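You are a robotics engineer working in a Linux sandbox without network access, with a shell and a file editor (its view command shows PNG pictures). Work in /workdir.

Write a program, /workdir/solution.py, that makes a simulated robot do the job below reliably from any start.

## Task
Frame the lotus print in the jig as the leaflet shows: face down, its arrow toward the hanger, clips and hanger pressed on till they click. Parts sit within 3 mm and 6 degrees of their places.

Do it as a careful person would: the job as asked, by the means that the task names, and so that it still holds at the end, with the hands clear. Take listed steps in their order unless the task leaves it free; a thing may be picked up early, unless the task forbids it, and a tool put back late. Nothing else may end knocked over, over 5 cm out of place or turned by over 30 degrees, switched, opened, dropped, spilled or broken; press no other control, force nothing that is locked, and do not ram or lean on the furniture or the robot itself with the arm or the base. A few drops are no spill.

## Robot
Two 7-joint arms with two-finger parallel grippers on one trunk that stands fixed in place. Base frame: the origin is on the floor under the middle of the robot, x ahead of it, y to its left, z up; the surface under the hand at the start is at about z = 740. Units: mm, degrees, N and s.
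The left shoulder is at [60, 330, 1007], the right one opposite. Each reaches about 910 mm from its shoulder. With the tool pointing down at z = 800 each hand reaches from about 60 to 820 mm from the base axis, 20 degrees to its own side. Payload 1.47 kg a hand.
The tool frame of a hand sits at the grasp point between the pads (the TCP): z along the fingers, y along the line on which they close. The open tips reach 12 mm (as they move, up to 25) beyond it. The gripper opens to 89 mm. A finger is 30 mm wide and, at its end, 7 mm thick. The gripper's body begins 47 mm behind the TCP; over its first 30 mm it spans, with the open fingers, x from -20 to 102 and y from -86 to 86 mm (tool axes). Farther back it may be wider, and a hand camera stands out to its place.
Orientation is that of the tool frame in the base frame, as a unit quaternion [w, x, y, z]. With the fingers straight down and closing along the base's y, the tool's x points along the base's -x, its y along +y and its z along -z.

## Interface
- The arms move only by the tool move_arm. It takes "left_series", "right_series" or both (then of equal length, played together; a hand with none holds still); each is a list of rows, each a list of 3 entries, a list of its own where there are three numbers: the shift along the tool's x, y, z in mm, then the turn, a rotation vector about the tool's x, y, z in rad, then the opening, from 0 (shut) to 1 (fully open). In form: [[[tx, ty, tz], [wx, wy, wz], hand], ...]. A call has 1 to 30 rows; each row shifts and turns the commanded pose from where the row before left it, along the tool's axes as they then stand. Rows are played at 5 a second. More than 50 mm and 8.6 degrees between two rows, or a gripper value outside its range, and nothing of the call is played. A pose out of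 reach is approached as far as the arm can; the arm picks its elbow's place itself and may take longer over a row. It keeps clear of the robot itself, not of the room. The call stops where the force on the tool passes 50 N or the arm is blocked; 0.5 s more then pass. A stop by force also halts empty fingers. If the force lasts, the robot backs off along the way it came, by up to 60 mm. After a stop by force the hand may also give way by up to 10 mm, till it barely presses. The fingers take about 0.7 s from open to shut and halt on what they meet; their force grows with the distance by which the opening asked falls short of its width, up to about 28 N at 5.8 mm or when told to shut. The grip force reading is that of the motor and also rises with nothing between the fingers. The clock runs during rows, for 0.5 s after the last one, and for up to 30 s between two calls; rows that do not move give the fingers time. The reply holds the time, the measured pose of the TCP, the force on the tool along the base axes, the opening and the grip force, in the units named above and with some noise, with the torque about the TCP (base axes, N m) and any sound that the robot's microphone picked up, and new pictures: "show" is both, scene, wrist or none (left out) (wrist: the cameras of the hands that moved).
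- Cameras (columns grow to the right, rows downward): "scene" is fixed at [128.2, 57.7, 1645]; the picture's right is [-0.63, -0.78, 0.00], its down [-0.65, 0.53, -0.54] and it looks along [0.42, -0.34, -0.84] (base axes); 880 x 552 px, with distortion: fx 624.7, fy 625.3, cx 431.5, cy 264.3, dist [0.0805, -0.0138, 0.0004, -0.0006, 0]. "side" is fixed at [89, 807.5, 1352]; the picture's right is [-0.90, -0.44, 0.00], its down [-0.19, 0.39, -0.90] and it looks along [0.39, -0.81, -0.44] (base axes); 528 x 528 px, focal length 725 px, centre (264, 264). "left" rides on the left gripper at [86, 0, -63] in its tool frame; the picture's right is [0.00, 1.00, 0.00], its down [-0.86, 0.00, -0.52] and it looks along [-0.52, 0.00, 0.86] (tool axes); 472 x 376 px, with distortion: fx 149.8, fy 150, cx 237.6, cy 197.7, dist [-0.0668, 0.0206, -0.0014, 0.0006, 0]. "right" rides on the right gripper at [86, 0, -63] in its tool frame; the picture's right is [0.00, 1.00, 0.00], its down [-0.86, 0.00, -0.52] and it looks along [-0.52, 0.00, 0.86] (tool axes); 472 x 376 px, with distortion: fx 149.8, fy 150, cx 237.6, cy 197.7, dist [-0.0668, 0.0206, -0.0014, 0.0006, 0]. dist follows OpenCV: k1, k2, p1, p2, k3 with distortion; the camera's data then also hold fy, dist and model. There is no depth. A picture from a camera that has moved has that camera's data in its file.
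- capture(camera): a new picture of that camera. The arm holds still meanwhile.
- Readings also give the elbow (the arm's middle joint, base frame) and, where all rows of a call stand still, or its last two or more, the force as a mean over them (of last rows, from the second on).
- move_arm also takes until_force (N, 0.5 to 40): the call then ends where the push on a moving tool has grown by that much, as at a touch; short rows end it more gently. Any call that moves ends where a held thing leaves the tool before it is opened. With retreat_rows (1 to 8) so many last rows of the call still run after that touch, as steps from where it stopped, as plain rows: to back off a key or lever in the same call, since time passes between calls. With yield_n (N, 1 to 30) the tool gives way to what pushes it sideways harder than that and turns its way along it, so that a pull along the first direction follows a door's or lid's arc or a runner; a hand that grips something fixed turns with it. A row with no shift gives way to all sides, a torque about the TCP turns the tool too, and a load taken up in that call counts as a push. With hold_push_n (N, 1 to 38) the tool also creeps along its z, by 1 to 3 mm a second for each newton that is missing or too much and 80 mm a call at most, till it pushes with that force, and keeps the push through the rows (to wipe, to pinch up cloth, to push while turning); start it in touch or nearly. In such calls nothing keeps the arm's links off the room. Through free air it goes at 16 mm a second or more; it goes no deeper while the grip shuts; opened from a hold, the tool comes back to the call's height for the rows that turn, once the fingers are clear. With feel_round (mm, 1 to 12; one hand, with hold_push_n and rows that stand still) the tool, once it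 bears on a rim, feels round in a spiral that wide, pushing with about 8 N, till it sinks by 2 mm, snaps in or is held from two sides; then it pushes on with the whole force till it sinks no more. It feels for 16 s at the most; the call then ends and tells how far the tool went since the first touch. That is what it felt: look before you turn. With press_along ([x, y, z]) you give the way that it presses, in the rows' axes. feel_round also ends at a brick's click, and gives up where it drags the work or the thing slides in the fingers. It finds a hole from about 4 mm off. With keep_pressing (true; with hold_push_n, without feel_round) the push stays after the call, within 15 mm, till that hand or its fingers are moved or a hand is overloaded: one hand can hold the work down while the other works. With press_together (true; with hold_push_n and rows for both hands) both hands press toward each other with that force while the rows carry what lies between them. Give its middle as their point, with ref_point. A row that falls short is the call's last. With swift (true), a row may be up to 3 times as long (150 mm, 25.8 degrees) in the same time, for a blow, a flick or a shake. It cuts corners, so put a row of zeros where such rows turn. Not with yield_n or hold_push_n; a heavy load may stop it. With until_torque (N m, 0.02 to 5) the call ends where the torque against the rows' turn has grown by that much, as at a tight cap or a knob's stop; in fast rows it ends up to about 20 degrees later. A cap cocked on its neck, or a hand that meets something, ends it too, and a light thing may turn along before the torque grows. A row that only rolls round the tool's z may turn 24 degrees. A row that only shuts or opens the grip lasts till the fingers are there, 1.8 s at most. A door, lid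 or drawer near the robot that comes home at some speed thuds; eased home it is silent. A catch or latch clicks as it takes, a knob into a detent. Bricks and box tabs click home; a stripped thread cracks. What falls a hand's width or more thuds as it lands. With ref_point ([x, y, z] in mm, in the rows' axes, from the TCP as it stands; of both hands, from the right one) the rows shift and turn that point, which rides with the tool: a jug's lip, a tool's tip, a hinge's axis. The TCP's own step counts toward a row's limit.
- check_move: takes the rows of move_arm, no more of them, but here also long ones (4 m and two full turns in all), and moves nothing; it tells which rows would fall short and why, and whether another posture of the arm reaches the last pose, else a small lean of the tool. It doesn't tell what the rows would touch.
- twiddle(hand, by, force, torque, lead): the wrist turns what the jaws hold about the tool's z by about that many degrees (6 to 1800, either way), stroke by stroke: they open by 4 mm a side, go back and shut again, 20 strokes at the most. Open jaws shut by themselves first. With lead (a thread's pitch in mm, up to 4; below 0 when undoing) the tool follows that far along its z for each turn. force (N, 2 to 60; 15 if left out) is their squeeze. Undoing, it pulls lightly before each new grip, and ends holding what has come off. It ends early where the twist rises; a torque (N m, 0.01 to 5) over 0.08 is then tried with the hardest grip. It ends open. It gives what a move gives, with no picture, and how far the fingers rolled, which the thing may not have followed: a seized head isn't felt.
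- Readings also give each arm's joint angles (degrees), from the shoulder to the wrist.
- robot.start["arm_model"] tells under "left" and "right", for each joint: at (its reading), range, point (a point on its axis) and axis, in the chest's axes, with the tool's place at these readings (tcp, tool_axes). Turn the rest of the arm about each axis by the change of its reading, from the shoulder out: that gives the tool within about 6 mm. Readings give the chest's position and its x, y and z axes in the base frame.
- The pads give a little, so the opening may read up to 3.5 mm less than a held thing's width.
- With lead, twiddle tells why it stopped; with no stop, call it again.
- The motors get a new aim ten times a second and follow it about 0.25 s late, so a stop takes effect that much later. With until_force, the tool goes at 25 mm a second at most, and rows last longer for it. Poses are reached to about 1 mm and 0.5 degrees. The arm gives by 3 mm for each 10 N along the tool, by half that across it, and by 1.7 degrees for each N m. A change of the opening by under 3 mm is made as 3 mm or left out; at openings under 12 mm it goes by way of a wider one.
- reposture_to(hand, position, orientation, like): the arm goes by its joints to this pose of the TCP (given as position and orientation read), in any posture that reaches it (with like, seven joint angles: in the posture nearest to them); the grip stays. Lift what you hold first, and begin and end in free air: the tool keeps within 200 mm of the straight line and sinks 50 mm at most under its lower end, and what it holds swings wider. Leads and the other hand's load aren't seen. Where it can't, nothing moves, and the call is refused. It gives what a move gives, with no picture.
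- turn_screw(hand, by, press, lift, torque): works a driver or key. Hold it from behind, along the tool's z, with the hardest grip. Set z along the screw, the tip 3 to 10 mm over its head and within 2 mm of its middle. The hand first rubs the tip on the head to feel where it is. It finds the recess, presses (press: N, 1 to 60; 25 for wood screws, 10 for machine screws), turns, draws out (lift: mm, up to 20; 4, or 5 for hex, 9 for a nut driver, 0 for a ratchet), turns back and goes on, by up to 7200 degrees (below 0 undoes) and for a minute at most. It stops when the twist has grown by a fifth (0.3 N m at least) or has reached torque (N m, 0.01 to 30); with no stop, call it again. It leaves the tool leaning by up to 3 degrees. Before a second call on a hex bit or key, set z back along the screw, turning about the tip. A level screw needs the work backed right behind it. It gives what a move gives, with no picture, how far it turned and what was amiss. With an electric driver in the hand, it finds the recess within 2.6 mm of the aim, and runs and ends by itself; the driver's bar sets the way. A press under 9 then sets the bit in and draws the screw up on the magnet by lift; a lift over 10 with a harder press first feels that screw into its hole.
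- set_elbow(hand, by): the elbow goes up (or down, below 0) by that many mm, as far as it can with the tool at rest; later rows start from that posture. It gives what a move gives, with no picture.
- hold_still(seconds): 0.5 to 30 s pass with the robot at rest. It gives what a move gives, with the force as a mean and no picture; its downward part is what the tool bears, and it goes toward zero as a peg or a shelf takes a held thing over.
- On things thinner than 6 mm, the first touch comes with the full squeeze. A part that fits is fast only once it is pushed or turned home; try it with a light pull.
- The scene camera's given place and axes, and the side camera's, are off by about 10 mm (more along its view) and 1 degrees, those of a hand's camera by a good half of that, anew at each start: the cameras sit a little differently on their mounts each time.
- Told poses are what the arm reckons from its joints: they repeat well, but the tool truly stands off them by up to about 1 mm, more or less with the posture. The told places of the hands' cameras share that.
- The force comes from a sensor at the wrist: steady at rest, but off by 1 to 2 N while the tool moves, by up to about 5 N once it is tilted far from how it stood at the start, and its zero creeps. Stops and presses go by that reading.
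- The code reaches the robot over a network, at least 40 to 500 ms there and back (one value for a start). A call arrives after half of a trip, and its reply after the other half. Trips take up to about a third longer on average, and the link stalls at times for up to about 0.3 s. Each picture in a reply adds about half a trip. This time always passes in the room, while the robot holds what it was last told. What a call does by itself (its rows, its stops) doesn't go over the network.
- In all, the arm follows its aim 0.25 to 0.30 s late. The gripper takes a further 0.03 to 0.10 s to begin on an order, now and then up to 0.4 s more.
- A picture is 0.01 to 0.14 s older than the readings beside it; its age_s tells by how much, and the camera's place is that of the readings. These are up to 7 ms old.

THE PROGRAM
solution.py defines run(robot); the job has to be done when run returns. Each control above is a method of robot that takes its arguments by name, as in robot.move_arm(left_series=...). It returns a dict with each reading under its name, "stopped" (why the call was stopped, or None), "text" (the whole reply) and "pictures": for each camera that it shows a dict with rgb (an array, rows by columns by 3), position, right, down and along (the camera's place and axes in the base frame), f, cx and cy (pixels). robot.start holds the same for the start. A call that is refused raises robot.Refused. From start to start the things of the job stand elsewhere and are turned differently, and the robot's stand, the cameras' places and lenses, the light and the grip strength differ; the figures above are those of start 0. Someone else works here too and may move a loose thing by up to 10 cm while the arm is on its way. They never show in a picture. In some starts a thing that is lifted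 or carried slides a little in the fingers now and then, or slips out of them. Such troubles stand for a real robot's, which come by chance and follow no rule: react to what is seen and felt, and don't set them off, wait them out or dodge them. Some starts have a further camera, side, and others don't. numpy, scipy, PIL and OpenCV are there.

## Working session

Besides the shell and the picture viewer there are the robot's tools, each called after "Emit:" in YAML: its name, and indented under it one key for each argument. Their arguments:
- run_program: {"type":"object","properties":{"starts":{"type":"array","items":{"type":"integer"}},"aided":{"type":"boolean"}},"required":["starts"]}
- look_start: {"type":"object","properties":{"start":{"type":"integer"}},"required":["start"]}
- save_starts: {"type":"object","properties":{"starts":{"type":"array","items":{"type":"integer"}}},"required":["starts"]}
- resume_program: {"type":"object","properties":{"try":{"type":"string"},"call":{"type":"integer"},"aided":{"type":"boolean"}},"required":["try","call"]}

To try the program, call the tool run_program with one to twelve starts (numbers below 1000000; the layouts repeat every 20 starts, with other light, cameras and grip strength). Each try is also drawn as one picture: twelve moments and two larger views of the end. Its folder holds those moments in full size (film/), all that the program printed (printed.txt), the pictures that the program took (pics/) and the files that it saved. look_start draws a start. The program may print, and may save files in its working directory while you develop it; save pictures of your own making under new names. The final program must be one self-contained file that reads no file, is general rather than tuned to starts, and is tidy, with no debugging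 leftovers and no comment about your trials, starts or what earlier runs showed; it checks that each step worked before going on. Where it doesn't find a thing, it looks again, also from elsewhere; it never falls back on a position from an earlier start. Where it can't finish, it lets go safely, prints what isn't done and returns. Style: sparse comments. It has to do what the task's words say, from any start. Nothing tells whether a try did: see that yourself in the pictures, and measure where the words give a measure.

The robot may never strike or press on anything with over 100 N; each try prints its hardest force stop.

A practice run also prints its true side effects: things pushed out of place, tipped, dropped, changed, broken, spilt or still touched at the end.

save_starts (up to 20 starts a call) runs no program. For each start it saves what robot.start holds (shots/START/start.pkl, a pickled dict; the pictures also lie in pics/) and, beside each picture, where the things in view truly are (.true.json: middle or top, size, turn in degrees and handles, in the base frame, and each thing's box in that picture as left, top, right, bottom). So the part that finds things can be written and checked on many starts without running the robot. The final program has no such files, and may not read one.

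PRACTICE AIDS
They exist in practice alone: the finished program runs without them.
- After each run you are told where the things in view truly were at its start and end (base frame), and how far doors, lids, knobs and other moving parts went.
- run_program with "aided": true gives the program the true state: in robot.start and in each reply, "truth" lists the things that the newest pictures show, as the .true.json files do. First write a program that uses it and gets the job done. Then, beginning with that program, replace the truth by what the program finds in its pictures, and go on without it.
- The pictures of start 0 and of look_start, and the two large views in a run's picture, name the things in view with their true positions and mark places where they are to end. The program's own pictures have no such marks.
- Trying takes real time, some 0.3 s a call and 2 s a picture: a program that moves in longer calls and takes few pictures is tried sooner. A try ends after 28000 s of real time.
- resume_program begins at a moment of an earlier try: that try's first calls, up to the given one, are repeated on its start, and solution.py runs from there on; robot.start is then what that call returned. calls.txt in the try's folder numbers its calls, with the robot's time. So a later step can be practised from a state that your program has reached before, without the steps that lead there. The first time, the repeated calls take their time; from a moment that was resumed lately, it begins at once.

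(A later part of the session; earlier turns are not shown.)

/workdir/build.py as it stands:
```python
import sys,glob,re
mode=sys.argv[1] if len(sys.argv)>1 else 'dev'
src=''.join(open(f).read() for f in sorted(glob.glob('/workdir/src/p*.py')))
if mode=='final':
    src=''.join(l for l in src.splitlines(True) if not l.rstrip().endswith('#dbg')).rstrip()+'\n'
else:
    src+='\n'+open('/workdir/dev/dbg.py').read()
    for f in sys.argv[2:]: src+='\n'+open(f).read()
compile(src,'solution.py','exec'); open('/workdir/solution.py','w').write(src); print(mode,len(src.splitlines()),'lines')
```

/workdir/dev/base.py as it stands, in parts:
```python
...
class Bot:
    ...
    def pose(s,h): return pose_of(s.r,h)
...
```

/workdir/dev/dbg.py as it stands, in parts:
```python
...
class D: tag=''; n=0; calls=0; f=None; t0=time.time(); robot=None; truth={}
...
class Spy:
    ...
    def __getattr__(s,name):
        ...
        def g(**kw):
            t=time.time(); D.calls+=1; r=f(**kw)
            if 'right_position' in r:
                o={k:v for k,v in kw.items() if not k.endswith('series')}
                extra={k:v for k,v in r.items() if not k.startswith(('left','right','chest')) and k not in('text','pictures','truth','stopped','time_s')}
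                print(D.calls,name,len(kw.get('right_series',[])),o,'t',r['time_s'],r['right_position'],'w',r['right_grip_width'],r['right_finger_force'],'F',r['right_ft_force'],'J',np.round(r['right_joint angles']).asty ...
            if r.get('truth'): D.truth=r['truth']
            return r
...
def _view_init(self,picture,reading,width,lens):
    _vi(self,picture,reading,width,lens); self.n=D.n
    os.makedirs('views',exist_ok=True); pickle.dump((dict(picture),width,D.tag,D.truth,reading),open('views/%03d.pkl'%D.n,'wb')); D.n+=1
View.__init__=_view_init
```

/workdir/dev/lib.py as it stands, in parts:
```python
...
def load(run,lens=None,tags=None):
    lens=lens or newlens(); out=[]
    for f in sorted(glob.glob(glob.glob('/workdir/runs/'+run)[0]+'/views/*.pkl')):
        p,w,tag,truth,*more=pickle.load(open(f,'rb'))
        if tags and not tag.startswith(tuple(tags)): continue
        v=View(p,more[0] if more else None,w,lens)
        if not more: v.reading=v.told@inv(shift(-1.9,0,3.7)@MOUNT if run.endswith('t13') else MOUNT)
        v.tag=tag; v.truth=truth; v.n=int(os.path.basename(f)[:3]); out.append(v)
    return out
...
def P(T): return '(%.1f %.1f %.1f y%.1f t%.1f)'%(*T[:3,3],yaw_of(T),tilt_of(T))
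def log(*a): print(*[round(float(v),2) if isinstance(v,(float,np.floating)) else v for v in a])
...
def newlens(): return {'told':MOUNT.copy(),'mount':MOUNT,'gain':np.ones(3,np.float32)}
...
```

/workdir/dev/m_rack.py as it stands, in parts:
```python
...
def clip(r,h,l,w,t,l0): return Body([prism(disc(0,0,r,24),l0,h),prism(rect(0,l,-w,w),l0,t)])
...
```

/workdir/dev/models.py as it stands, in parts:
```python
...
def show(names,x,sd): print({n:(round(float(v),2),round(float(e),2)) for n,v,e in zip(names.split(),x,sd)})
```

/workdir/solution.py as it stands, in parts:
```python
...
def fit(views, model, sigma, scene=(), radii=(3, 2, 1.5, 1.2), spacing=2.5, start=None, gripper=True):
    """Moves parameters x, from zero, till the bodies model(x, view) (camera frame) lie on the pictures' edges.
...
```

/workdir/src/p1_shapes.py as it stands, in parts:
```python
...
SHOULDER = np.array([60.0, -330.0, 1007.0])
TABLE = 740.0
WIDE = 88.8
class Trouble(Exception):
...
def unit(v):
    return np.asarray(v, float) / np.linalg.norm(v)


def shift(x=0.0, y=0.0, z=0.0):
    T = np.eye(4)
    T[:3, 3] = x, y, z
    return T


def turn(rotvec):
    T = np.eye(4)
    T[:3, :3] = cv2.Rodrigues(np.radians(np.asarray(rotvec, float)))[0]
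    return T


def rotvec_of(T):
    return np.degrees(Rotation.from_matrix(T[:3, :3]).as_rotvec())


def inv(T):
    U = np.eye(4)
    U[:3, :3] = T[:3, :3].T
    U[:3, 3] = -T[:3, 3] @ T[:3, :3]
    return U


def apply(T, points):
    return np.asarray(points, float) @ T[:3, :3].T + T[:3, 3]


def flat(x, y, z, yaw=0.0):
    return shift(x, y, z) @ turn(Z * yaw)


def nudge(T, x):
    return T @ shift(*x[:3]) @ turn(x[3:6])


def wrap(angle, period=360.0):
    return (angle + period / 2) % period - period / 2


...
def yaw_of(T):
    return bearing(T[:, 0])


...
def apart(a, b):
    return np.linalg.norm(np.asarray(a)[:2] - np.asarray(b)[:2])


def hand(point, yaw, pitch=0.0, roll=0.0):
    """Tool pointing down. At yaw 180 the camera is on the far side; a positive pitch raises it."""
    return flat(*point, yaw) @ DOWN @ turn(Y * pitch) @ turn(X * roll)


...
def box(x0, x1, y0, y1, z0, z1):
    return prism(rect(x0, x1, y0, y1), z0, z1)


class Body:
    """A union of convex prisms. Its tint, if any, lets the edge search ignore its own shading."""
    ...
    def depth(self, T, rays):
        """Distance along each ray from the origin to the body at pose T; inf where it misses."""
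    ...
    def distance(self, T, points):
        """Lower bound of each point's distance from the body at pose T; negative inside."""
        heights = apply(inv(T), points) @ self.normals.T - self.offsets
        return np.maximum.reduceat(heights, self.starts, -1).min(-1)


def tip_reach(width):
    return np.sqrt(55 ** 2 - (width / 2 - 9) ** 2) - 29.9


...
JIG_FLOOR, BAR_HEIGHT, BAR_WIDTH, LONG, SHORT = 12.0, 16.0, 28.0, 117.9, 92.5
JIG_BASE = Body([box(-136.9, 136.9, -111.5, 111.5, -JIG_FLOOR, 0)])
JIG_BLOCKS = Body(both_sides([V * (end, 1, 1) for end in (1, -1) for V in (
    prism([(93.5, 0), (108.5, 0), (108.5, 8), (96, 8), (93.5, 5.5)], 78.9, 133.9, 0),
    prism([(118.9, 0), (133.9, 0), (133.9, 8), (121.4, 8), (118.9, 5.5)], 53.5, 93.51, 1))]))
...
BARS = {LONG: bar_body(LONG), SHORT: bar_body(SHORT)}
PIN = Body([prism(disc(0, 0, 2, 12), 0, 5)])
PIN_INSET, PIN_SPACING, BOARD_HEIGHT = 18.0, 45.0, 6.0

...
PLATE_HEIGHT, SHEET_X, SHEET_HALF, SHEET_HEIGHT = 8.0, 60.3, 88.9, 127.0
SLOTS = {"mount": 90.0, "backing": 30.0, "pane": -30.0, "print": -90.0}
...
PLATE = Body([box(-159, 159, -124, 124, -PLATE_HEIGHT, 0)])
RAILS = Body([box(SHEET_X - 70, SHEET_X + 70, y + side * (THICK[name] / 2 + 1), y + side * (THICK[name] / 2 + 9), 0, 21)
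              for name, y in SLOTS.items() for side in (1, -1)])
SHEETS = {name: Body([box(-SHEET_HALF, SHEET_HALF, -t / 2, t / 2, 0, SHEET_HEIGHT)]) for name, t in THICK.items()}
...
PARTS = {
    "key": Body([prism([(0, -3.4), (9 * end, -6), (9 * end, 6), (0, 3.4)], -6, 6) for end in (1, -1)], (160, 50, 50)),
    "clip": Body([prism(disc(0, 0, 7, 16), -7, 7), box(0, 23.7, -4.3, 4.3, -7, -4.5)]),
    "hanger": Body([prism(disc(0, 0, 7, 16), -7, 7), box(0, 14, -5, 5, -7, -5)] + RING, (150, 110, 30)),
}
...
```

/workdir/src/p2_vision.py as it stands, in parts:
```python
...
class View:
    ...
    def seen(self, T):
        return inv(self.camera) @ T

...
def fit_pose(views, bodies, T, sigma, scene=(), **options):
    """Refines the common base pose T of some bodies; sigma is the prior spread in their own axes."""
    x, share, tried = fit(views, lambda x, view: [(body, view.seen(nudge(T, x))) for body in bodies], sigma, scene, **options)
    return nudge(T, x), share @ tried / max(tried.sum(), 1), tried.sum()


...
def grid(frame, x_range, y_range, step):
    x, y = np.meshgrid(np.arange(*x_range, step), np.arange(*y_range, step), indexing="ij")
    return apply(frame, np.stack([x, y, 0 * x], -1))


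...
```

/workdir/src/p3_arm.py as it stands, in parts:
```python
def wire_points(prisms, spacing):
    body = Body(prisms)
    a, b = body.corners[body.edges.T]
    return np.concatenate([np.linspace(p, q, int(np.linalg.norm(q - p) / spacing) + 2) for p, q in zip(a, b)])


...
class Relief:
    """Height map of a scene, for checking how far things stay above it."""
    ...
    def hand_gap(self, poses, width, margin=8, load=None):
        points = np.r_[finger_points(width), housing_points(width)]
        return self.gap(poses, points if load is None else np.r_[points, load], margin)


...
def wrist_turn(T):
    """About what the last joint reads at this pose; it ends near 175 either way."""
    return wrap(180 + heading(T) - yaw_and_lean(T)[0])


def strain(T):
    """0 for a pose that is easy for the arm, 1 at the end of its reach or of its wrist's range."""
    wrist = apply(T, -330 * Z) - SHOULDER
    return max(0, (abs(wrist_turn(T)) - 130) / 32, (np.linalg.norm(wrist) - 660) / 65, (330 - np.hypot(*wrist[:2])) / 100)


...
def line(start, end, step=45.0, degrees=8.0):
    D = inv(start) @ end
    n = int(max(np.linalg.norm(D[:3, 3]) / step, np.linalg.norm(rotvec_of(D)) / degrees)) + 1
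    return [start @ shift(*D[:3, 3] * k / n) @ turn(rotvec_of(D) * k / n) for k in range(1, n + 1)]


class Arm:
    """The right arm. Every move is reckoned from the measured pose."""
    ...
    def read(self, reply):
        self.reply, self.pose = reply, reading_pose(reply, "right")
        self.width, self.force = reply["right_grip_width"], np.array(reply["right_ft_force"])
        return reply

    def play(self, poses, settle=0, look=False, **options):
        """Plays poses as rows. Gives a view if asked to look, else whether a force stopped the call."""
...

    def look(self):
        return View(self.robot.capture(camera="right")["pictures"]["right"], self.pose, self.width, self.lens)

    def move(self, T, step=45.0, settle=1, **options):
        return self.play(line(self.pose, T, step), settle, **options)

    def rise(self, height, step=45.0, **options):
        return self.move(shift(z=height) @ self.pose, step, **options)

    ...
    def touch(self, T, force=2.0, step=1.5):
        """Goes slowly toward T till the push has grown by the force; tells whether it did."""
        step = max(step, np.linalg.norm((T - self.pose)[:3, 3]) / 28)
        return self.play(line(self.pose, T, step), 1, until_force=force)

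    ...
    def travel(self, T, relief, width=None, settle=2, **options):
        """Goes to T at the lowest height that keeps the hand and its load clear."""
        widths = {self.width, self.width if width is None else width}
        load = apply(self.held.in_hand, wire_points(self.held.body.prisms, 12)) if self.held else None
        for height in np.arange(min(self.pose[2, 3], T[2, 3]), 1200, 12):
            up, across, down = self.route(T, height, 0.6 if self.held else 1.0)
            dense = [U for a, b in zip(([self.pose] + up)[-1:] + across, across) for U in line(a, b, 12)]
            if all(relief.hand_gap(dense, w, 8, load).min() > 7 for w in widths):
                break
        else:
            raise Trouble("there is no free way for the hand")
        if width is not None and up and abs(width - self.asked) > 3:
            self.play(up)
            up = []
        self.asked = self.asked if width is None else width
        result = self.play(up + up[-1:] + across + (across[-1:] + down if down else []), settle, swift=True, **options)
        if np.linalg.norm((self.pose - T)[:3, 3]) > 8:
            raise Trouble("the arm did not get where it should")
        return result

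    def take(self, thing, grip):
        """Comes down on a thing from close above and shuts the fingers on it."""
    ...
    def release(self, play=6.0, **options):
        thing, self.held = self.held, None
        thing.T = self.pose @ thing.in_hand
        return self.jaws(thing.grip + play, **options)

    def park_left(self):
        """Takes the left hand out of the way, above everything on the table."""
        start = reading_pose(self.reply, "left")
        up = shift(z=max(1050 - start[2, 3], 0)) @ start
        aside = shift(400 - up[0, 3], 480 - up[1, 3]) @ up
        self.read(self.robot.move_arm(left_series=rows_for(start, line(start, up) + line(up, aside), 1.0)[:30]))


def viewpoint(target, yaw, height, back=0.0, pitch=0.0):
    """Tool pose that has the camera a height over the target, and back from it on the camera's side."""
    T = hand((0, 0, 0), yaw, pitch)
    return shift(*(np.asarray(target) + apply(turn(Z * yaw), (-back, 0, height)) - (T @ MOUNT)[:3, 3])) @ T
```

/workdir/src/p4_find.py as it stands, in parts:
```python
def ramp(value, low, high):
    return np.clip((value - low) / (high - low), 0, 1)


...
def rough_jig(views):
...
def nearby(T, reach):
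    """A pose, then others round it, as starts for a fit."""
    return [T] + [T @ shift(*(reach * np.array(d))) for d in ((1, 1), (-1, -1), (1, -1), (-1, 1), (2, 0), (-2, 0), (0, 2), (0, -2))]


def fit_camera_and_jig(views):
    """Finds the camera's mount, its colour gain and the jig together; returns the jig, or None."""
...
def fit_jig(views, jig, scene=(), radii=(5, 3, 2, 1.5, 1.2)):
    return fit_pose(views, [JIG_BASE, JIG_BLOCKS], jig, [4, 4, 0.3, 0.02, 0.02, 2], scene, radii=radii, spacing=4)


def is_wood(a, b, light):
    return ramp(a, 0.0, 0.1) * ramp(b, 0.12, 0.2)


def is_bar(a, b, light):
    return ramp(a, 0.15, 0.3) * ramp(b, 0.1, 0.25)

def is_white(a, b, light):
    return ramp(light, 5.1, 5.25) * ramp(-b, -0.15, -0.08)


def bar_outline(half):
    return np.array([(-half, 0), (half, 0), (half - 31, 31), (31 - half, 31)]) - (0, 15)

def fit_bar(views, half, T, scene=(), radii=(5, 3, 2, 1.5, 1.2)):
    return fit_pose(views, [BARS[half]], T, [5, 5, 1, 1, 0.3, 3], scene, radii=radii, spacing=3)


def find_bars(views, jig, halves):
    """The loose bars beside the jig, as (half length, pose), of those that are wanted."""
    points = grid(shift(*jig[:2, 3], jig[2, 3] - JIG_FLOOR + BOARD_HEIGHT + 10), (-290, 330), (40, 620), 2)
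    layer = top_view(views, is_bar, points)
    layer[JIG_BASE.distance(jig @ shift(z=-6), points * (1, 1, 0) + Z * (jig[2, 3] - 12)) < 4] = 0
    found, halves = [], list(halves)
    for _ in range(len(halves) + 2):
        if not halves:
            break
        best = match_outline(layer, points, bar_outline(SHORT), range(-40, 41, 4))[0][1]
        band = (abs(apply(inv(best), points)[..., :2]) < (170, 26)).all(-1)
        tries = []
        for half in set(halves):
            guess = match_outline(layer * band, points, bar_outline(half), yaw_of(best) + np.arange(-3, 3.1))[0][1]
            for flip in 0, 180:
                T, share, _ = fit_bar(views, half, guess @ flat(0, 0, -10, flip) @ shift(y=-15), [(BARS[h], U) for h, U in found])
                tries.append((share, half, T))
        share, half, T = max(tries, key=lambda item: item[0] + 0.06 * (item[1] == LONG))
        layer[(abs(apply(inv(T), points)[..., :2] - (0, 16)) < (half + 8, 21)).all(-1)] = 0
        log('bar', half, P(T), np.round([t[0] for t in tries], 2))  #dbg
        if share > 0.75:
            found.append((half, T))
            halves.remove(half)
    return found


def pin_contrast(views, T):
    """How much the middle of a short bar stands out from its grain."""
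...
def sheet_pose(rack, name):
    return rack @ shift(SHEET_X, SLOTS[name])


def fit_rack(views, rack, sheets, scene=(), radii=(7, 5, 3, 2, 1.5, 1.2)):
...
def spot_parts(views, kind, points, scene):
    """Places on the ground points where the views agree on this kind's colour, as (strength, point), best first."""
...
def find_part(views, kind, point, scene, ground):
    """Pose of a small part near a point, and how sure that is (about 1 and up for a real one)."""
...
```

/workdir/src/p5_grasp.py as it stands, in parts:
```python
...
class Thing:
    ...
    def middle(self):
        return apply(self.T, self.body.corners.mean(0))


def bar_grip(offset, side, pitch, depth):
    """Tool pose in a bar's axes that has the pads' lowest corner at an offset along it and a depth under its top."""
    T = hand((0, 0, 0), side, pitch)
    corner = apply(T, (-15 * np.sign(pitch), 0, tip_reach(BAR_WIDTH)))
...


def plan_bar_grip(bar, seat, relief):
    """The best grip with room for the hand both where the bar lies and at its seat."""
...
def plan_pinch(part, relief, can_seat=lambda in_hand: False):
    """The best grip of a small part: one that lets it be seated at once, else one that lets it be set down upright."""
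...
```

```bash
cd /workdir && cat > src/p6_job.py <<'E'


# Seats in the jig's axes. The bars sit a little outward, toward the corner blocks.
PLAY = 0.35
BAR_SEATS = {"right bar": ("long bar", flat(0, -SHORT - PLAY, 0)), "left bar": ("long bar", flat(0, SHORT + PLAY, 0, 180)),
             "near bar": ("plain short bar", flat(-LONG - PLAY, 0, 0, -90)), "far bar": ("pinned short bar", flat(LONG + PLAY, 0, 0, 90))}
RAKE_REST = flat(0, 0, 0, 120) @ shift(y=-15)
HANGING = np.array([[0, 1, 0, 0], [0, 0, 1, -BAR_HEIGHT / 2], [1, 0, 0, LONG], [0, 0, 0, 1.0]])
BOARD = Body([box(-155, 155, -140, 140, -BOARD_HEIGHT, 0)])
LEAFLET = Body([box(190 + 10 * k, 600, -420, 420, -12, 17.3 * k + 5) for k in range(17)])
WALL = Body([box(-600, 600, -700, -335, -8, 900)])
SHEET_ROOM = Body([box(-SHEET_HALF - 1.5, SHEET_HALF + 1.5, -6, 6, 0, SHEET_HEIGHT + 1)])


class Bench:
    """What is known of the things on the table, and the looks that keep it up to date."""

    def __init__(self, robot):
        self.arm = Arm(robot)
        self.jig = self.rack = self.board = None
        self.standing, self.loose, self.seated = list(SLOTS), [], {}

    def fixtures(self):
        scene = [(JIG_BASE, self.jig), (JIG_BLOCKS, self.jig)]
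        return scene + ([] if self.rack is None else [(PLATE, self.rack), (RAILS, self.rack)])

    def things(self, without=None):
        for thing, seat in self.seated.values():
            thing.T = self.jig @ seat
        if self.arm.held:
            self.arm.held.T = self.arm.pose @ self.arm.held.in_hand
        things = self.loose + [thing for thing, _ in self.seated.values()]
        return [(thing.body, thing.T) for thing in things if thing is not without]

    def opaque_sheets(self):
        return [(SHEETS[name], sheet_pose(self.rack, name)) for name in self.standing if name != "pane" and self.rack is not None]

    def scene(self, without=None):
        """All that can hide a thing."""
        return self.fixtures() + self.opaque_sheets() + self.things(without)

    def ground(self):
        return Relief(self.fixtures() + ([] if self.board is None else [(BOARD, self.board)]), self.jig[2, 3] - JIG_FLOOR)

    def relief(self, without=None):
        """All that the hand must keep clear of."""
        if self.jig is None:
            return Relief([(LEAFLET, shift(450, -260, TABLE + JIG_FLOOR))], TABLE + 160)
        scene = self.fixtures() + self.things(without if self.arm.held is None else self.arm.held)
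        scene += [(PIN, thing.T @ shift(x, PIN_INSET, BAR_HEIGHT)) for thing in self.loose + [thing for thing, _ in self.seated.values()]
                  if thing is not without and thing is not self.arm.held for x in PINS.get(thing.kind, ())]
        if self.rack is None:
            scene += [(Body([box(-200, 200, -600, -160, 0, 130)]), self.jig), (LEAFLET, shift(*self.jig[:3, 3]))]
        else:
            scene += [(SHEET_ROOM, sheet_pose(self.rack, name)) for name in self.standing]
            scene += [(WALL, shift(*self.rack[:3, 3])), (LEAFLET, shift(min(self.jig[0, 3], self.rack[0, 3]), self.rack[1, 3] + 270, self.jig[2, 3]))]
        if self.board is not None:
            scene.append((BOARD, self.board))
        return Relief(scene, self.jig[2, 3] - JIG_FLOOR + (30 if self.board is None else 0))

    def see(self, target, yaw, height, back=40, pitch=5, width=WIDE):
        """Takes a picture of a target from about there, or from as near to that as the arm goes easily."""
        relief, options = self.relief(), []
        for swing, nearer in itertools.product((0, 20, -20, 45, -45), (0, 40, -40, 80, 120)):
            T = viewpoint(target + nearer * unit((SHOULDER - target) * (1, 1, 0)), yaw + swing, height, back, pitch)
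            lift = max(12 - relief.hand_gap(T, width, 8, self.arm.load()), 0)
            T = shift(z=lift) @ T
            options.append((abs(swing) + abs(nearer) + lift + 200 * max(strain(T) - 0.5, 0), T))
        return self.arm.travel(min(options, key=lambda item: item[0])[1], relief, None if self.arm.held else width, look=True)

    def calibrate(self):
        """Finds the jig, and on it how the camera sits on the hand."""
        for y in -260, -100, -420, -260:
            self.jig = None
            self.jig = rough_jig([self.see(np.array([490, y, TABLE]), 180, 400, 20, 15)])
            if self.jig is None:
                continue
            stations = (180, 230, 40, 15, WIDE), (120, 220, 50, 10, 40), (65, 170, 50, -5, WIDE), (215, 140, 60, 0, 16), (270, 160, 40, 0, WIDE)
            self.jig = fit_camera_and_jig([self.see(self.jig[:3, 3], *station) for station in stations])
            if self.jig is not None:
                return
        raise Trouble("the jig is not to be found")

    def sight_jig(self, view):
        """Refits the jig in a picture; tells whether it is still about where it was."""
        jig, share, tried = fit_jig([view], self.jig, self.fixtures()[2:] + self.opaque_sheets() + self.things())
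        log('jig', (inv(self.jig) @ jig)[:3, 3], share, tried)  #dbg
        if share > 0.55 and tried > 40:
            self.jig = jig
            return True
        return False

    def find_jig(self):
        for yaw in 180, 230, 130:
            view = self.see(self.jig[:3, 3], yaw, 300, 50, 10)
            if self.sight_jig(view):
                return
            before, rough = self.jig, rough_jig([view])
            for self.jig in nearby(rough, 4) if rough is not None else ():
                if self.sight_jig(view):
                    return
            self.jig = before
        raise Trouble("the jig is not to be found")

    def find_rack(self):
        for y, yaw in (-280, 180), (-200, 220), (-340, 150):
            views = [self.see(self.jig[:3, 3] + (dx, y, 0), yaw + swing, 360, 60, 10) for dx, swing in ((0, 0), (-90, 40))]
            rack = find_rack(views, self.jig, self.standing)
            if rack is not None:
                self.rack = rack
                return
        raise Trouble("the rack is not to be found")

    def sight_rack(self, views):
        """Refits the rack in some pictures; if it has been moved, finds it anew and gives up the step."""
        rack, share, tried = fit_rack(views, self.rack, self.standing, self.fixtures()[:2] + self.things(), (4, 3, 2, 1.5, 1.2))
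        log('rack', (inv(self.rack) @ rack)[:3, 3], share, tried)  #dbg
        if share < 0.4 and tried > 40:
            self.find_rack()
            raise Trouble("the rack has been moved")
        self.rack = rack

    def find_bars(self):
        kinds = [kind for name, (kind, _) in BAR_SEATS.items() if name not in self.seated]
        halves = [LONG if kind == "long bar" else SHORT for kind in kinds]
        for dy, swing in (0, 0), (-90, -50), (50, 30):
            views = [self.see(self.jig[:3, 3] + (dx, y + dy, 0), yaw + swing, height, back, 10)
                     for dx, y, yaw, height, back in ((0, 290, 200, 330, 70), (-20, 260, 270, 280, 40))]
            found = find_bars(views, self.jig, halves)
            if len(found) == len(halves):
                break
        else:
            raise Trouble("a bar is not to be found")
        found.sort(key=lambda item: (-item[0], pin_contrast(views, item[1])))
        self.loose = [thing for thing in self.loose if thing.kind in PARTS] + [Thing(kind, BARS[half], T) for kind, (half, T) in zip(kinds, found)]
        if self.board is None:
            middles = [bar.middle for bar in self.loose if bar.kind not in PARTS]
            self.board = flat(*np.median(middles, 0)[:2], self.jig[2, 3] - JIG_FLOOR + BOARD_HEIGHT, np.median([wrap(yaw_of(T), 180) for _, T in found]))

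    def find_parts(self):
        """Looks for the loose small parts round the rack."""
        yaw = yaw_of(self.rack)
        if self.standing:
            stations = [(SHEET_X, y, 180, 235, 20, 10) for y in (140, 60, 0, -60, -150)]
        else:
            stations = [(SHEET_X, y, 180, 200, 30, 5) for y in (130, 0, -140)]
        stations += [(-100, -130, 130, 200, 50, 5), (-120, 0, 200, 200, 20, 5), (-110, 120, 270, 200, 50, 5)]
        views = [self.see(apply(self.rack, (x, y, 0)), yaw + swing, *rest) for x, y, swing, *rest in stations]
        self.loose = [thing for thing in self.loose if thing.kind not in PARTS]
        self.sight_rack(views)
        ground, points = self.ground(), grid(self.rack, (-235, 200), (-250, 200), 2)
        points[..., 2] = ground.height(points) + 6
        for kind, count in COUNTS.items():
            self.collect(views, kind, count - sum(thing.kind == kind for thing, _ in self.seated.values()), points, ground)

    def collect(self, views, kind, wanted, points, ground):
        """Adds to the loose things the likeliest few parts of a kind that the views show."""
        known = self.loose + [thing for thing, _ in self.seated.values()]
        scene, found = self.scene(), []
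        for strength, point in spot_parts(views, kind, points, self.opaque_sheets()):
            if sum(score > 0.6 for score, _ in found) >= wanted or strength < 0.3:
                break
            if any(thing.body.distance(thing.T, point) < 8 for thing in known + [part for _, part in found]):
                continue
            T, sure = find_part(views, kind, point, scene, ground)
            if sure > 0.5:
                found.append((strength * sure, Thing(kind, PARTS[kind], T)))
        self.loose += [part for _, part in sorted(found, key=lambda item: -item[0])[:wanted]]

    def inspect(self, part):
        """Measures a small part from close by, from two sides."""
        relief, point, options = self.relief(), part.middle, []
        hiding = self.opaque_sheets() + self.fixtures()
        for yaw, pitch, back in itertools.product(range(0, 360, 20), (0, 15), (45, 15)):
            T = viewpoint(point, yaw, 115, back, pitch)
            lift = max(10 - relief.hand_gap(T, WIDE), 0)
            T = shift(z=lift) @ T
            eye = apply(T, MOUNT[:3, 3])
            rays = point + [(0, 0, 3), (9, 0, 3), (-9, 0, 3), (0, 9, 3), (0, -9, 3)] - eye
            reach = np.linalg.norm(rays, axis=1)
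            if strain(T) < 0.8 and all((body.depth(shift(*-eye) @ U, rays / reach[:, None]) > reach - 8).all() for body, U in hiding):
                options.append((lift + 0.2 * pitch + 0.3 * (45 - back) + 20 * strain(T), unit(point - eye), T))
        if not options:
            raise Trouble(f"the {part.kind} is out of sight")
        now = wrist_turn(self.arm.pose)
        first = min(options, key=lambda item: item[0] + 0.08 * abs(wrist_turn(item[2]) - now))
        second = min(options, key=lambda item: item[0] + 150 * abs(np.linalg.norm(item[1] - first[1]) - 0.5)
                     + 0.08 * abs(wrist_turn(item[2]) - wrist_turn(first[2])))
        views = [self.arm.travel(T, relief, WIDE, look=True) for _, _, T in (first, second)]
        ground = self.ground()
        points = grid(shift(*point), (-30, 31), (-30, 31), 1.5)
        points[..., 2] = ground.height(points) + 6
        spots = [spot for strength, spot in spot_parts(views, part.kind, points, self.opaque_sheets()) if strength > 0.3]
        for spot in [point] + sorted(spots, key=lambda spot: apart(spot, point))[:2]:
            T, sure = find_part(views, part.kind, spot, self.scene(part), ground)
            if sure > 0.6:
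                part.T = T @ turn(X * 180) if part.kind == "key" and T[2, 2] < 0 else T
                return
        self.loose.remove(part)
        raise Trouble(f"the {part.kind} is not where it was")
E
cat > src/p7_steps.py <<'E'


class Job(Bench):
    """The steps of the leaflet."""

    def pick_bar(self, bar, plan):
        """Takes a bar by the grip that plan() gives, after a last look from just above it."""
        grip = plan()
        if grip is None:
            raise Trouble(f"there is no room to grip the {bar.kind}")
        view = self.arm.travel(shift(z=28) @ grip.tool, self.relief(), grip.opening, look=True)
        T, share, _ = fit_bar([view], bar.body, bar.T, self.scene(bar), (7, 5, 3, 2, 1.5))
        log('bar again', (inv(bar.T) @ T)[:3, 3], rotvec_of(inv(bar.T) @ T), share)  #dbg
        if share < 0.6:
            raise Trouble(f"the {bar.kind} is not where it was")
        bar.T = flat(*T[:2, 3], self.ground().height(bar.middle), yaw_of(T))
        self.arm.take(bar, grip._replace(tool=bar.T @ inv(grip.in_hand)))

    def sight_held(self, view, sigma, **options):
        """Refits the held thing in the hand; sigma is how far it may have slid and turned there, in tool axes."""
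        held = self.arm.held
        pads = shift(z=tip_reach(held.grip) - 5)

        def in_hand(x):
            return nudge(pads, x) @ inv(pads) @ held.in_hand

        x, share, tried = fit([view], lambda x, view: [(held.body, view.seen(view.tool @ in_hand(x)))], sigma, self.scene(held), **options)
        log('in hand', held.kind, x, share, tried)  #dbg
        if share[0] > 0.5:
            held.in_hand = in_hand(x)
        return share[0] > 0.5

    def lower_bar(self, seat):
        """Lays the held bar down at a seat in the jig and lets go."""
        arm, bar = self.arm, self.arm.held
        for _ in range(4):
            view = arm.travel(shift(z=24) @ self.jig @ seat @ inv(bar.in_hand), self.relief(), look=True)
            self.sight_held(view, [3, 0.7, 0.7, 0.3, 1, 0.7], radii=(6, 4, 3, 2, 1.5, 1.2))
            if not self.sight_jig(view):
                self.find_jig()
                continue
            goal = self.jig @ seat @ inv(bar.in_hand)
            arm.move(shift(z=19) @ goal)
            arm.touch(shift(z=-3) @ goal, 2.5, 2)
            log('bar down', (inv(self.jig @ seat) @ arm.pose @ bar.in_hand)[:3, 3], arm.force)  #dbg
            if arm.pose[2, 3] < goal[2, 3] + 2:
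                arm.release(7)
                return
        raise Trouble(f"the {bar.kind} does not go down into the jig")

    def seat_bar(self, name):
        kind, seat = BAR_SEATS[name]
        bars = sorted((bar for bar in self.loose if bar.kind == kind), key=lambda bar: apart(bar.middle, self.jig[:3, 3]))
        bar = next((bar for bar in bars if plan_bar_grip(bar, self.jig @ seat, self.relief(bar))), bars[0])
        for _ in range(3):
            self.pick_bar(bar, lambda: plan_bar_grip(bar, self.jig @ seat, self.relief(bar)))
            self.lower_bar(seat)
            view = self.see(apply(bar.T, (0, 30, 0)), yaw_of(self.jig @ seat) + 90, 170, 0, 0)
            self.sight_jig(view)
            bar.T, share, _ = fit_pose([view], [bar.body], self.jig @ seat, [2, 2, 0.3, 0.2, 0.2, 1], self.scene(bar))
            miss = abs(apply(inv(self.jig @ seat) @ bar.T, bar.body.corners) - bar.body.corners).max()
            log('bar seated', name, (inv(self.jig @ seat) @ bar.T)[:3, 3], rotvec_of(inv(self.jig @ seat) @ bar.T), share, miss)  #dbg
            if share < 0.5:
                break
            if miss < 1.3:
                self.loose.remove(bar)
                self.seated[name] = bar, inv(self.jig) @ bar.T
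                return
        raise Trouble(f"the {name} does not sit right")

    def shut_in_keys(self):
        return [key for key in self.loose if key.kind == "key" and abs(apply(inv(self.rack), key.middle)[1]) < 124
                and apply(inv(self.rack), key.middle)[0] > -75 and plan_pinch(key, self.relief(key)) is None]

    def rake_out(self, keys):
        """Draws keys out from between the sheets with the end of a long bar."""
        arm = self.arm
        bar = min((bar for bar in self.loose if bar.kind == "long bar"), key=lambda bar: apart(bar.middle, self.jig[:3, 3]))
        if apart(bar.T[:3, 3], (self.jig @ RAKE_REST)[:3, 3]) > 8:
            self.pick_bar(bar, lambda: plan_bar_grip(bar, self.jig @ RAKE_REST, self.relief(bar)))
            self.lower_bar(RAKE_REST)
        G = bar_grip(LONG - 42, 0, 50, 10.5)
        self.pick_bar(bar, lambda: Grip(bar.T @ G, inv(G), BAR_WIDTH, BAR_WIDTH + 11, False))

        def blade(x, y, z):
            return self.rack @ shift(x, y, z) @ HANGING @ inv(bar.in_hand)

        for key in sorted(keys, key=lambda key: key.middle[0]):
            x, y, _ = apply(inv(self.rack), key.middle)
            lane = np.clip(round(y / 60), -1, 1) * 60 if abs(y) < 90 else np.sign(y) * 120
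            y = np.clip(y, lane - 8, lane + 8)
            view = arm.travel(blade(-95, lane, 30), self.relief(), look=True)
            if not self.sight_held(view, [3, 0.7, 3, 0.7, 3, 0.7], radii=(8, 6, 4, 3, 2, 1.5)):
                raise Trouble("the bar is not in the hand as it should be")
            others = [apply(inv(self.rack), thing.middle) for thing in self.loose if thing.kind in PARTS and thing is not key]
            start = x + 17
            for p in sorted(others, key=lambda p: p[0]):
                if abs(p[1] - y) < 22 and x < p[0] < start + 28:
                    start = p[0] + 22
            end = max(range(-120, -55, 5), key=lambda e: min([40] + [np.hypot(max(e - 8 - p[0], 0) if p[0] < x else 99, p[1] - y) for p in others]) - abs(e + 85) / 5)
            arm.move(blade(-80, lane, 28))
            if arm.touch(blade(start, lane, 28), 2, 4):
                arm.move(blade(-95, lane, 30), 10)
                raise Trouble("the bar does not go in between the sheets")
            arm.move(blade(start, y, 23), 10)
            height = 3.0
            if arm.touch(blade(start, y, height), 2, 2):
                height = apply(inv(self.rack) @ arm.pose @ bar.in_hand, (-LONG, 0, 8))[2] + 3.5
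                arm.move(blade(start, y, height))
            stuck = arm.touch(blade(end, y, height), 3, 4)
            log('raked', x, y, start, end, height, stuck, arm.force)  #dbg
            x_now = apply(inv(self.rack) @ arm.pose @ bar.in_hand, (-LONG, 0, 8))[0]
            arm.play([blade(x_now + 3, y, height + 2), blade(x_now + 3, y, 28)] + (line(blade(x_now + 3, lane, 28), blade(-95, lane, 30), 20) if stuck else []), 1)
            key.T = shift(*self.rack[:3, 0] * min(x_now - 9 - x, 0)) @ key.T
        self.lower_bar(RAKE_REST)

    def free_keys(self):
        for _ in range(3):
            keys = self.shut_in_keys()
            if not keys:
                return
            self.rake_out(keys)
            self.find_parts()
E
python3 - <<'E'
p='/workdir/src/p4_find.py'; s=open(p).read()
s=s.replace('''def fit_bar(views, half, T, scene=(), radii=(5, 3, 2, 1.5, 1.2)):
    return fit_pose(views, [BARS[half]], T,''','''def fit_bar(views, body, T, scene=(), radii=(5, 3, 2, 1.5, 1.2)):
    return fit_pose(views, [body], T,''').replace("fit_bar(views, half, guess","fit_bar(views, BARS[half], guess")
s=s.replace('''def is_wood(a, b, light):
    return ramp(a, 0.0, 0.1) * ramp(b, 0.12, 0.2)


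''','').replace('''def is_white(a, b, light):
    return ramp(light, 5.1, 5.25) * ramp(-b, -0.15, -0.08)


''','')
open(p,'w').write(s)
p='/workdir/src/p1_shapes.py'; s=open(p).read()
s=s.replace("PIN_INSET, PIN_SPACING, BOARD_HEIGHT = 18.0, 45.0, 6.0",'PINS = {"long bar": (-45, 45), "pinned short bar": (0,)}\nPIN_INSET, BOARD_HEIGHT = 18.0, 6.0')
s+='COUNTS = {"key": 4, "hanger": 1, "clip": 4}\n'
open(p,'w').write(s)
p='/workdir/src/p3_arm.py'; s=open(p).read()
s=s.replace("        load = apply(self.held.in_hand, wire_points(self.held.body.prisms, 12)) if self.held else None\n","        load = self.load()\n")
s=s.replace("    def look(self):",'''    def load(self):
        return apply(self.held.in_hand, wire_points(self.held.body.prisms, 12)) if self.held else None

    def look(self):''')
open(p,'w').write(s)
p='/workdir/dev/dbg.py'; s=open(p).read()
s=s.replace("'J',np.round(r['right_joint angles']).astype(int),","'M',r['right_moment'],'J',np.round(r['right_joint angles']).astype(int),'E',np.round(r['right_elbow']).astype(int),")
s=s.replace("pickle.dump((dict(picture),width,D.tag,D.truth,reading),open('views/%03d.pkl'%D.n,'wb'))","pickle.dump((dict(picture),width,D.tag,D.truth,reading,_state()),open('views/%03d.pkl'%D.n,'wb'))")
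s+='''
D.job=None
def _state():
    j=D.job
    if j is None: return None
    f=lambda t:(t.kind,t.T.copy(),None if t.in_hand is None else t.in_hand.copy())
    import inspect
    return dict(jig=j.jig,rack=j.rack,board=j.board,lens=dict(j.arm.lens),standing=list(j.standing),loose=[f(t) for t in j.loose],seated={k:(t.kind,s) for k,(t,s) in j.seated.items()},held=f(j.arm.held) if j.arm.held else None,stack=[q.function for q in inspect.stack(0)[2:9]][::-1])
_ji=Bench.__init__
def _job_init(self,robot):
    cv2.setNumThreads(1); _ji(self,Spy(robot)); D.job=self
Bench.__init__=_job_init
'''
open(p,'w').write(s)
p='/workdir/dev/lib.py'; s=open(p).read()
s=s.replace("        v.tag=tag;","        v.state=more[1] if len(more)>1 else None\n        if v.state: v.lens=v.state['lens'] if lens0 is None else lens; tag=tag+'/'.join(v.state['stack'][-5:-1])\n        v.tag=tag;").replace("lens=lens or newlens(); out=[]","lens0=lens; lens=lens or newlens(); out=[]")
open(p,'w').write(s)
E
cat > dev/r1.py <<'E'
def run(robot):
    job=Job(robot)
    try:
        job.arm.park_left(); job.calibrate(); job.find_rack(); job.find_bars(); job.find_parts()
        log('found',[(t.kind,P(t.T)) for t in job.loose])
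        job.free_keys(); log('found',[(t.kind,P(t.T)) for t in job.loose])
        for name in BAR_SEATS: job.seat_bar(name)
        for x,y,yaw in((1,1,225),(1,-1,135),(-1,-1,225),(-1,1,135)):
            T=hand(apply(job.jig,(104*x,78.5*y,16+22+31)),yaw); job.arm.travel(T,job.relief(),20,look=True)
    except Exception as e:
        log(traceback.format_exc()); print(repr(e))
    job.arm.rise(60); log('real',time.time()-D.t0)
E
python3 build.py dev dev/r1.py
```

```text
dev 1394 lines
```

Emit:
run_program:
  starts: [0,7,4]
  aided: true

```text
start 0: the program crashed; ended at 82 s after 32 calls; force stops 0; side effects: none; picture: runs/008_start0/film.png
truly, at the start (base frame, mm): green framing jig middle [558.0, -240.0, 750.0], turned -90.0 degrees; long frame bar middle [594.0, 140.0, 756.0], turned -2.0 degrees; pinned short frame bar middle [592.0, 74.0, 756.0], turned -2.0 degrees; long frame bar middle [513.0, 6.0, 756.0], turned -1.0 degrees; plain short frame bar middle [589.0, -58.0, 754.0], turned -2.0 degrees; clear pane middle [618.0, -546.0, 812.0], turned 90.0 degrees; cream window mount middle [618.0, -427.0, 811.0], turned 90.0 degrees; lotus print middle [618.0, -606.0, 811.0], turned 90.0 degrees; brown backing board middle [618.0, -485.0, 811.0], turned 174.0 degrees; red dovetail key middle [510.0, -455.0, 754.0], turned 0.0 degrees; red dovetail key middle [516.0, -515.0, 754.0], turned 87.0 degrees; red dovetail key middle [591.0, -460.0, 754.0], turned -160.0 degrees; red dovetail key middle [478.0, -372.0, 749.0], turned -122.0 degrees; black frame clip middle [422.0, -515.0, 755.0], turned 30.0 degrees; black frame clip middle [390.0, -444.0, 747.0], turned -176.0 degrees; black frame clip middle [561.0, -576.0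, 755.0], turned -78.0 degrees
truly, at the end (base frame, mm): green framing jig middle [558.0, -240.0, 750.0], turned -90.0 degrees; long frame bar middle [594.0, 140.0, 756.0], turned -2.0 degrees; pinned short frame bar middle [592.0, 74.0, 756.0], turned -2.0 degrees; long frame bar middle [566.0, -246.0, 762.0], turned 131.0 degrees; plain short frame bar middle [589.0, -58.0, 754.0], turned -2.0 degrees; clear pane middle [618.0, -546.0, 812.0], turned 90.0 degrees; cream window mount middle [618.0, -427.0, 811.0], turned 90.0 degrees; lotus print middle [618.0, -606.0, 811.0], turned 90.0 degrees; brown backing board middle [618.0, -485.0, 811.0], turned 174.0 degrees; red dovetail key middle [510.0, -455.0, 754.0], turned 0.0 degrees; red dovetail key middle [516.0, -515.0, 754.0], turned 87.0 degrees; red dovetail key middle [591.0, -460.0, 754.0], turned -160.0 degrees; red dovetail key middle [478.0, -372.0, 749.0], turned -122.0 degrees; black frame clip middle [422.0, -515.0, 755.0], turned 30.0 degrees; black frame clip middle [390.0, -444.0, 747.0], turned -176.0 degrees; black frame clip middle [561.0, -576.0, 755.0], turned -78.0 degrees
Trouble('the long bar slipped out of the fingers')
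Traceback (most recent call last):
  File "solution.py", line 1394, in run
    job.arm.rise(60); log('real',time.time()-D.t0)
    ~~~~~~~~~~~~^^^^
  File "solution.py", line 561, in rise
    return self.move(shift(z=height) @ self.pose, step, **options)
           ~~~~~~~~~^^^^^^^^^^^^^^^^^^^^^^^^^^^^^^^^^^^^^^^^^^^^^^
  File "solution.py", line 558, in move
    return self.play(line(self.pose, T, step), settle, **options)
           ~~~~~~~~~^^^^^^^^^^^^^^^^^^^^^^^^^^^^^^^^^^^^^^^^^^^^^
  File "solution.py", line 545, in play
    raise Trouble(f"the {self.held.kind} slipped out of the fingers")
<run_path>.Trouble: the long bar slipped out of the fingers

start 7: the program ran to its end; ended at 85 s after 35 calls; force stops 0; side effects: frame right is still touched; picture: runs/008_start7/film.png
truly, at the start (base frame, mm): green framing jig middle [508.0, -190.0, 750.0], turned -90.0 degrees; long frame bar middle [485.0, 188.0, 756.0], turned 8.0 degrees; pinned short frame bar middle [494.0, 123.0, 756.0], turned 8.0 degrees; long frame bar middle [503.0, 57.0, 756.0], turned 8.0 degrees; plain short frame bar middle [534.0, -1.0, 754.0], turned 2.0 degrees; clear pane middle [568.0, -497.0, 812.0], turned 90.0 degrees; cream window mount middle [568.0, -377.0, 811.0], turned 90.0 degrees; lotus print middle [568.0, -557.0, 811.0], turned 90.0 degrees; brown backing board middle [568.0, -435.0, 811.0], turned 178.0 degrees; red dovetail key middle [420.0, -418.0, 754.0], turned 126.0 degrees; red dovetail key middle [334.0, -362.0, 749.0], turned 148.0 degrees; red dovetail key middle [560.0, -405.0, 754.0], turned -79.0 degrees; red dovetail key middle [514.0, -405.0, 754.0], turned -135.0 degrees; black frame clip middle [428.0, -365.0, 755.0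], turned -90.0 degrees; black frame clip middle [460.0, -317.0, 746.0], turned -36.0 degrees; black frame clip middle [502.0, -338.0, 755.0], turned -35.0 degrees
truly, at the end (base frame, mm): green framing jig middle [508.0, -190.0, 750.0], turned -90.0 degrees; long frame bar middle [485.0, 188.0, 756.0], turned 8.0 degrees; pinned short frame bar middle [494.0, 123.0, 756.0], turned 8.0 degrees; long frame bar middle [506.0, -191.0, 826.0], turned 120.0 degrees; plain short frame bar middle [534.0, -1.0, 754.0], turned 2.0 degrees; clear pane middle [568.0, -497.0, 812.0], turned 90.0 degrees; cream window mount middle [568.0, -377.0, 811.0], turned 90.0 degrees; lotus print middle [568.0, -557.0, 811.0], turned 90.0 degrees; brown backing board middle [568.0, -435.0, 811.0], turned 178.0 degrees; red dovetail key middle [420.0, -418.0, 754.0], turned 126.0 degrees; red dovetail key middle [334.0, -362.0, 749.0], turned 148.0 degrees; red dovetail key middle [560.0, -405.0, 754.0], turned -79.0 degrees; red dovetail key middle [514.0, -405.0, 754.0], turned -135.0 degrees; black frame clip middle [428.0, -365.0, 755.0], turned -90.0 degrees; black frame clip middle [460.0, -317.0, 746.0], turned -36.0 degrees; black frame clip middle [502.0, -338.0, 755.0], turned -35.0 degrees
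Trouble('the long bar does not go down into the jig')

start 4: the program crashed; ended at 64 s after 24 calls; force stops 0; side effects: none; picture: runs/008_start4/film.png
truly, at the start (base frame, mm): green framing jig middle [508.0, -190.0, 750.0], turned -90.0 degrees; long frame bar middle [497.0, 191.0, 756.0], turned -8.0 degrees; pinned short frame bar middle [488.0, 126.0, 756.0], turned -8.0 degrees; long frame bar middle [478.0, 61.0, 756.0], turned -8.0 degrees; plain short frame bar middle [469.0, -5.0, 754.0], turned -8.0 degrees; clear pane middle [568.0, -497.0, 812.0], turned 90.0 degrees; cream window mount middle [568.0, -377.0, 811.0], turned 90.0 degrees; lotus print middle [568.0, -557.0, 811.0], turned 90.0 degrees; brown backing board middle [568.0, -435.0, 811.0], turned 175.0 degrees; red dovetail key middle [354.0, -377.0, 754.0], turned 135.0 degrees; red dovetail key middle [371.0, -331.0, 746.0], turned -16.0 degrees; red dovetail key middle [452.0, -331.0, 746.0], turned -175.0 degrees; red dovetail key middle [388.0, -543.0, 754.0], turned 11.0 degrees; black frame clip middle [354.0, -418.0, 755.0], turned -156.0 degrees; black frame clip middle [576.0, -408.0, 755.0], turned 84.0 degrees; black frame clip middle [448.0, -468.0, 755.0], turned -159.0 degrees
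truly, at the end (base frame, mm): green framing jig middle [508.0, -190.0, 750.0], turned -90.0 degrees; long frame bar middle [497.0, 191.0, 756.0], turned -8.0 degrees; pinned short frame bar middle [488.0, 126.0, 756.0], turned -8.0 degrees; long frame bar middle [492.0, -61.0, 760.0], turned -4.0 degrees; plain short frame bar middle [469.0, -5.0, 754.0], turned -8.0 degrees; clear pane middle [568.0, -497.0, 812.0], turned 90.0 degrees; cream window mount middle [568.0, -377.0, 811.0], turned 90.0 degrees; lotus print middle [568.0, -557.0, 811.0], turned 90.0 degrees; brown backing board middle [568.0, -435.0, 811.0], turned 175.0 degrees; red dovetail key middle [354.0, -377.0, 754.0], turned 135.0 degrees; red dovetail key middle [371.0, -331.0, 746.0], turned -16.0 degrees; red dovetail key middle [452.0, -331.0, 746.0], turned -175.0 degrees; red dovetail key middle [388.0, -543.0, 754.0], turned 11.0 degrees; black frame clip middle [354.0, -418.0, 755.0], turned -156.0 degrees; black frame clip middle [576.0, -408.0, 755.0], turned 84.0 degrees; black frame clip middle [448.0, -468.0, 755.0], turned -159.0 degrees
Trouble('the long bar slipped out of the fingers')
Traceback (most recent call last):
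  File "solution.py", line 1394, in run
    job.arm.rise(60); log('real',time.time()-D.t0)
    ~~~~~~~~~~~~^^^^
  File "solution.py", line 561, in rise
    return self.move(shift(z=height) @ self.pose, step, **options)
           ~~~~~~~~~^^^^^^^^^^^^^^^^^^^^^^^^^^^^^^^^^^^^^^^^^^^^^^
  File "solution.py", line 558, in move
    return self.play(line(self.pose, T, step), settle, **options)
           ~~~~~~~~~^^^^^^^^^^^^^^^^^^^^^^^^^^^^^^^^^^^^^^^^^^^^^
  File "solution.py", line 545, in play
    raise Trouble(f"the {self.held.kind} slipped out of the fingers")
<run_path>.Trouble: the long bar slipped out of the fingers
```

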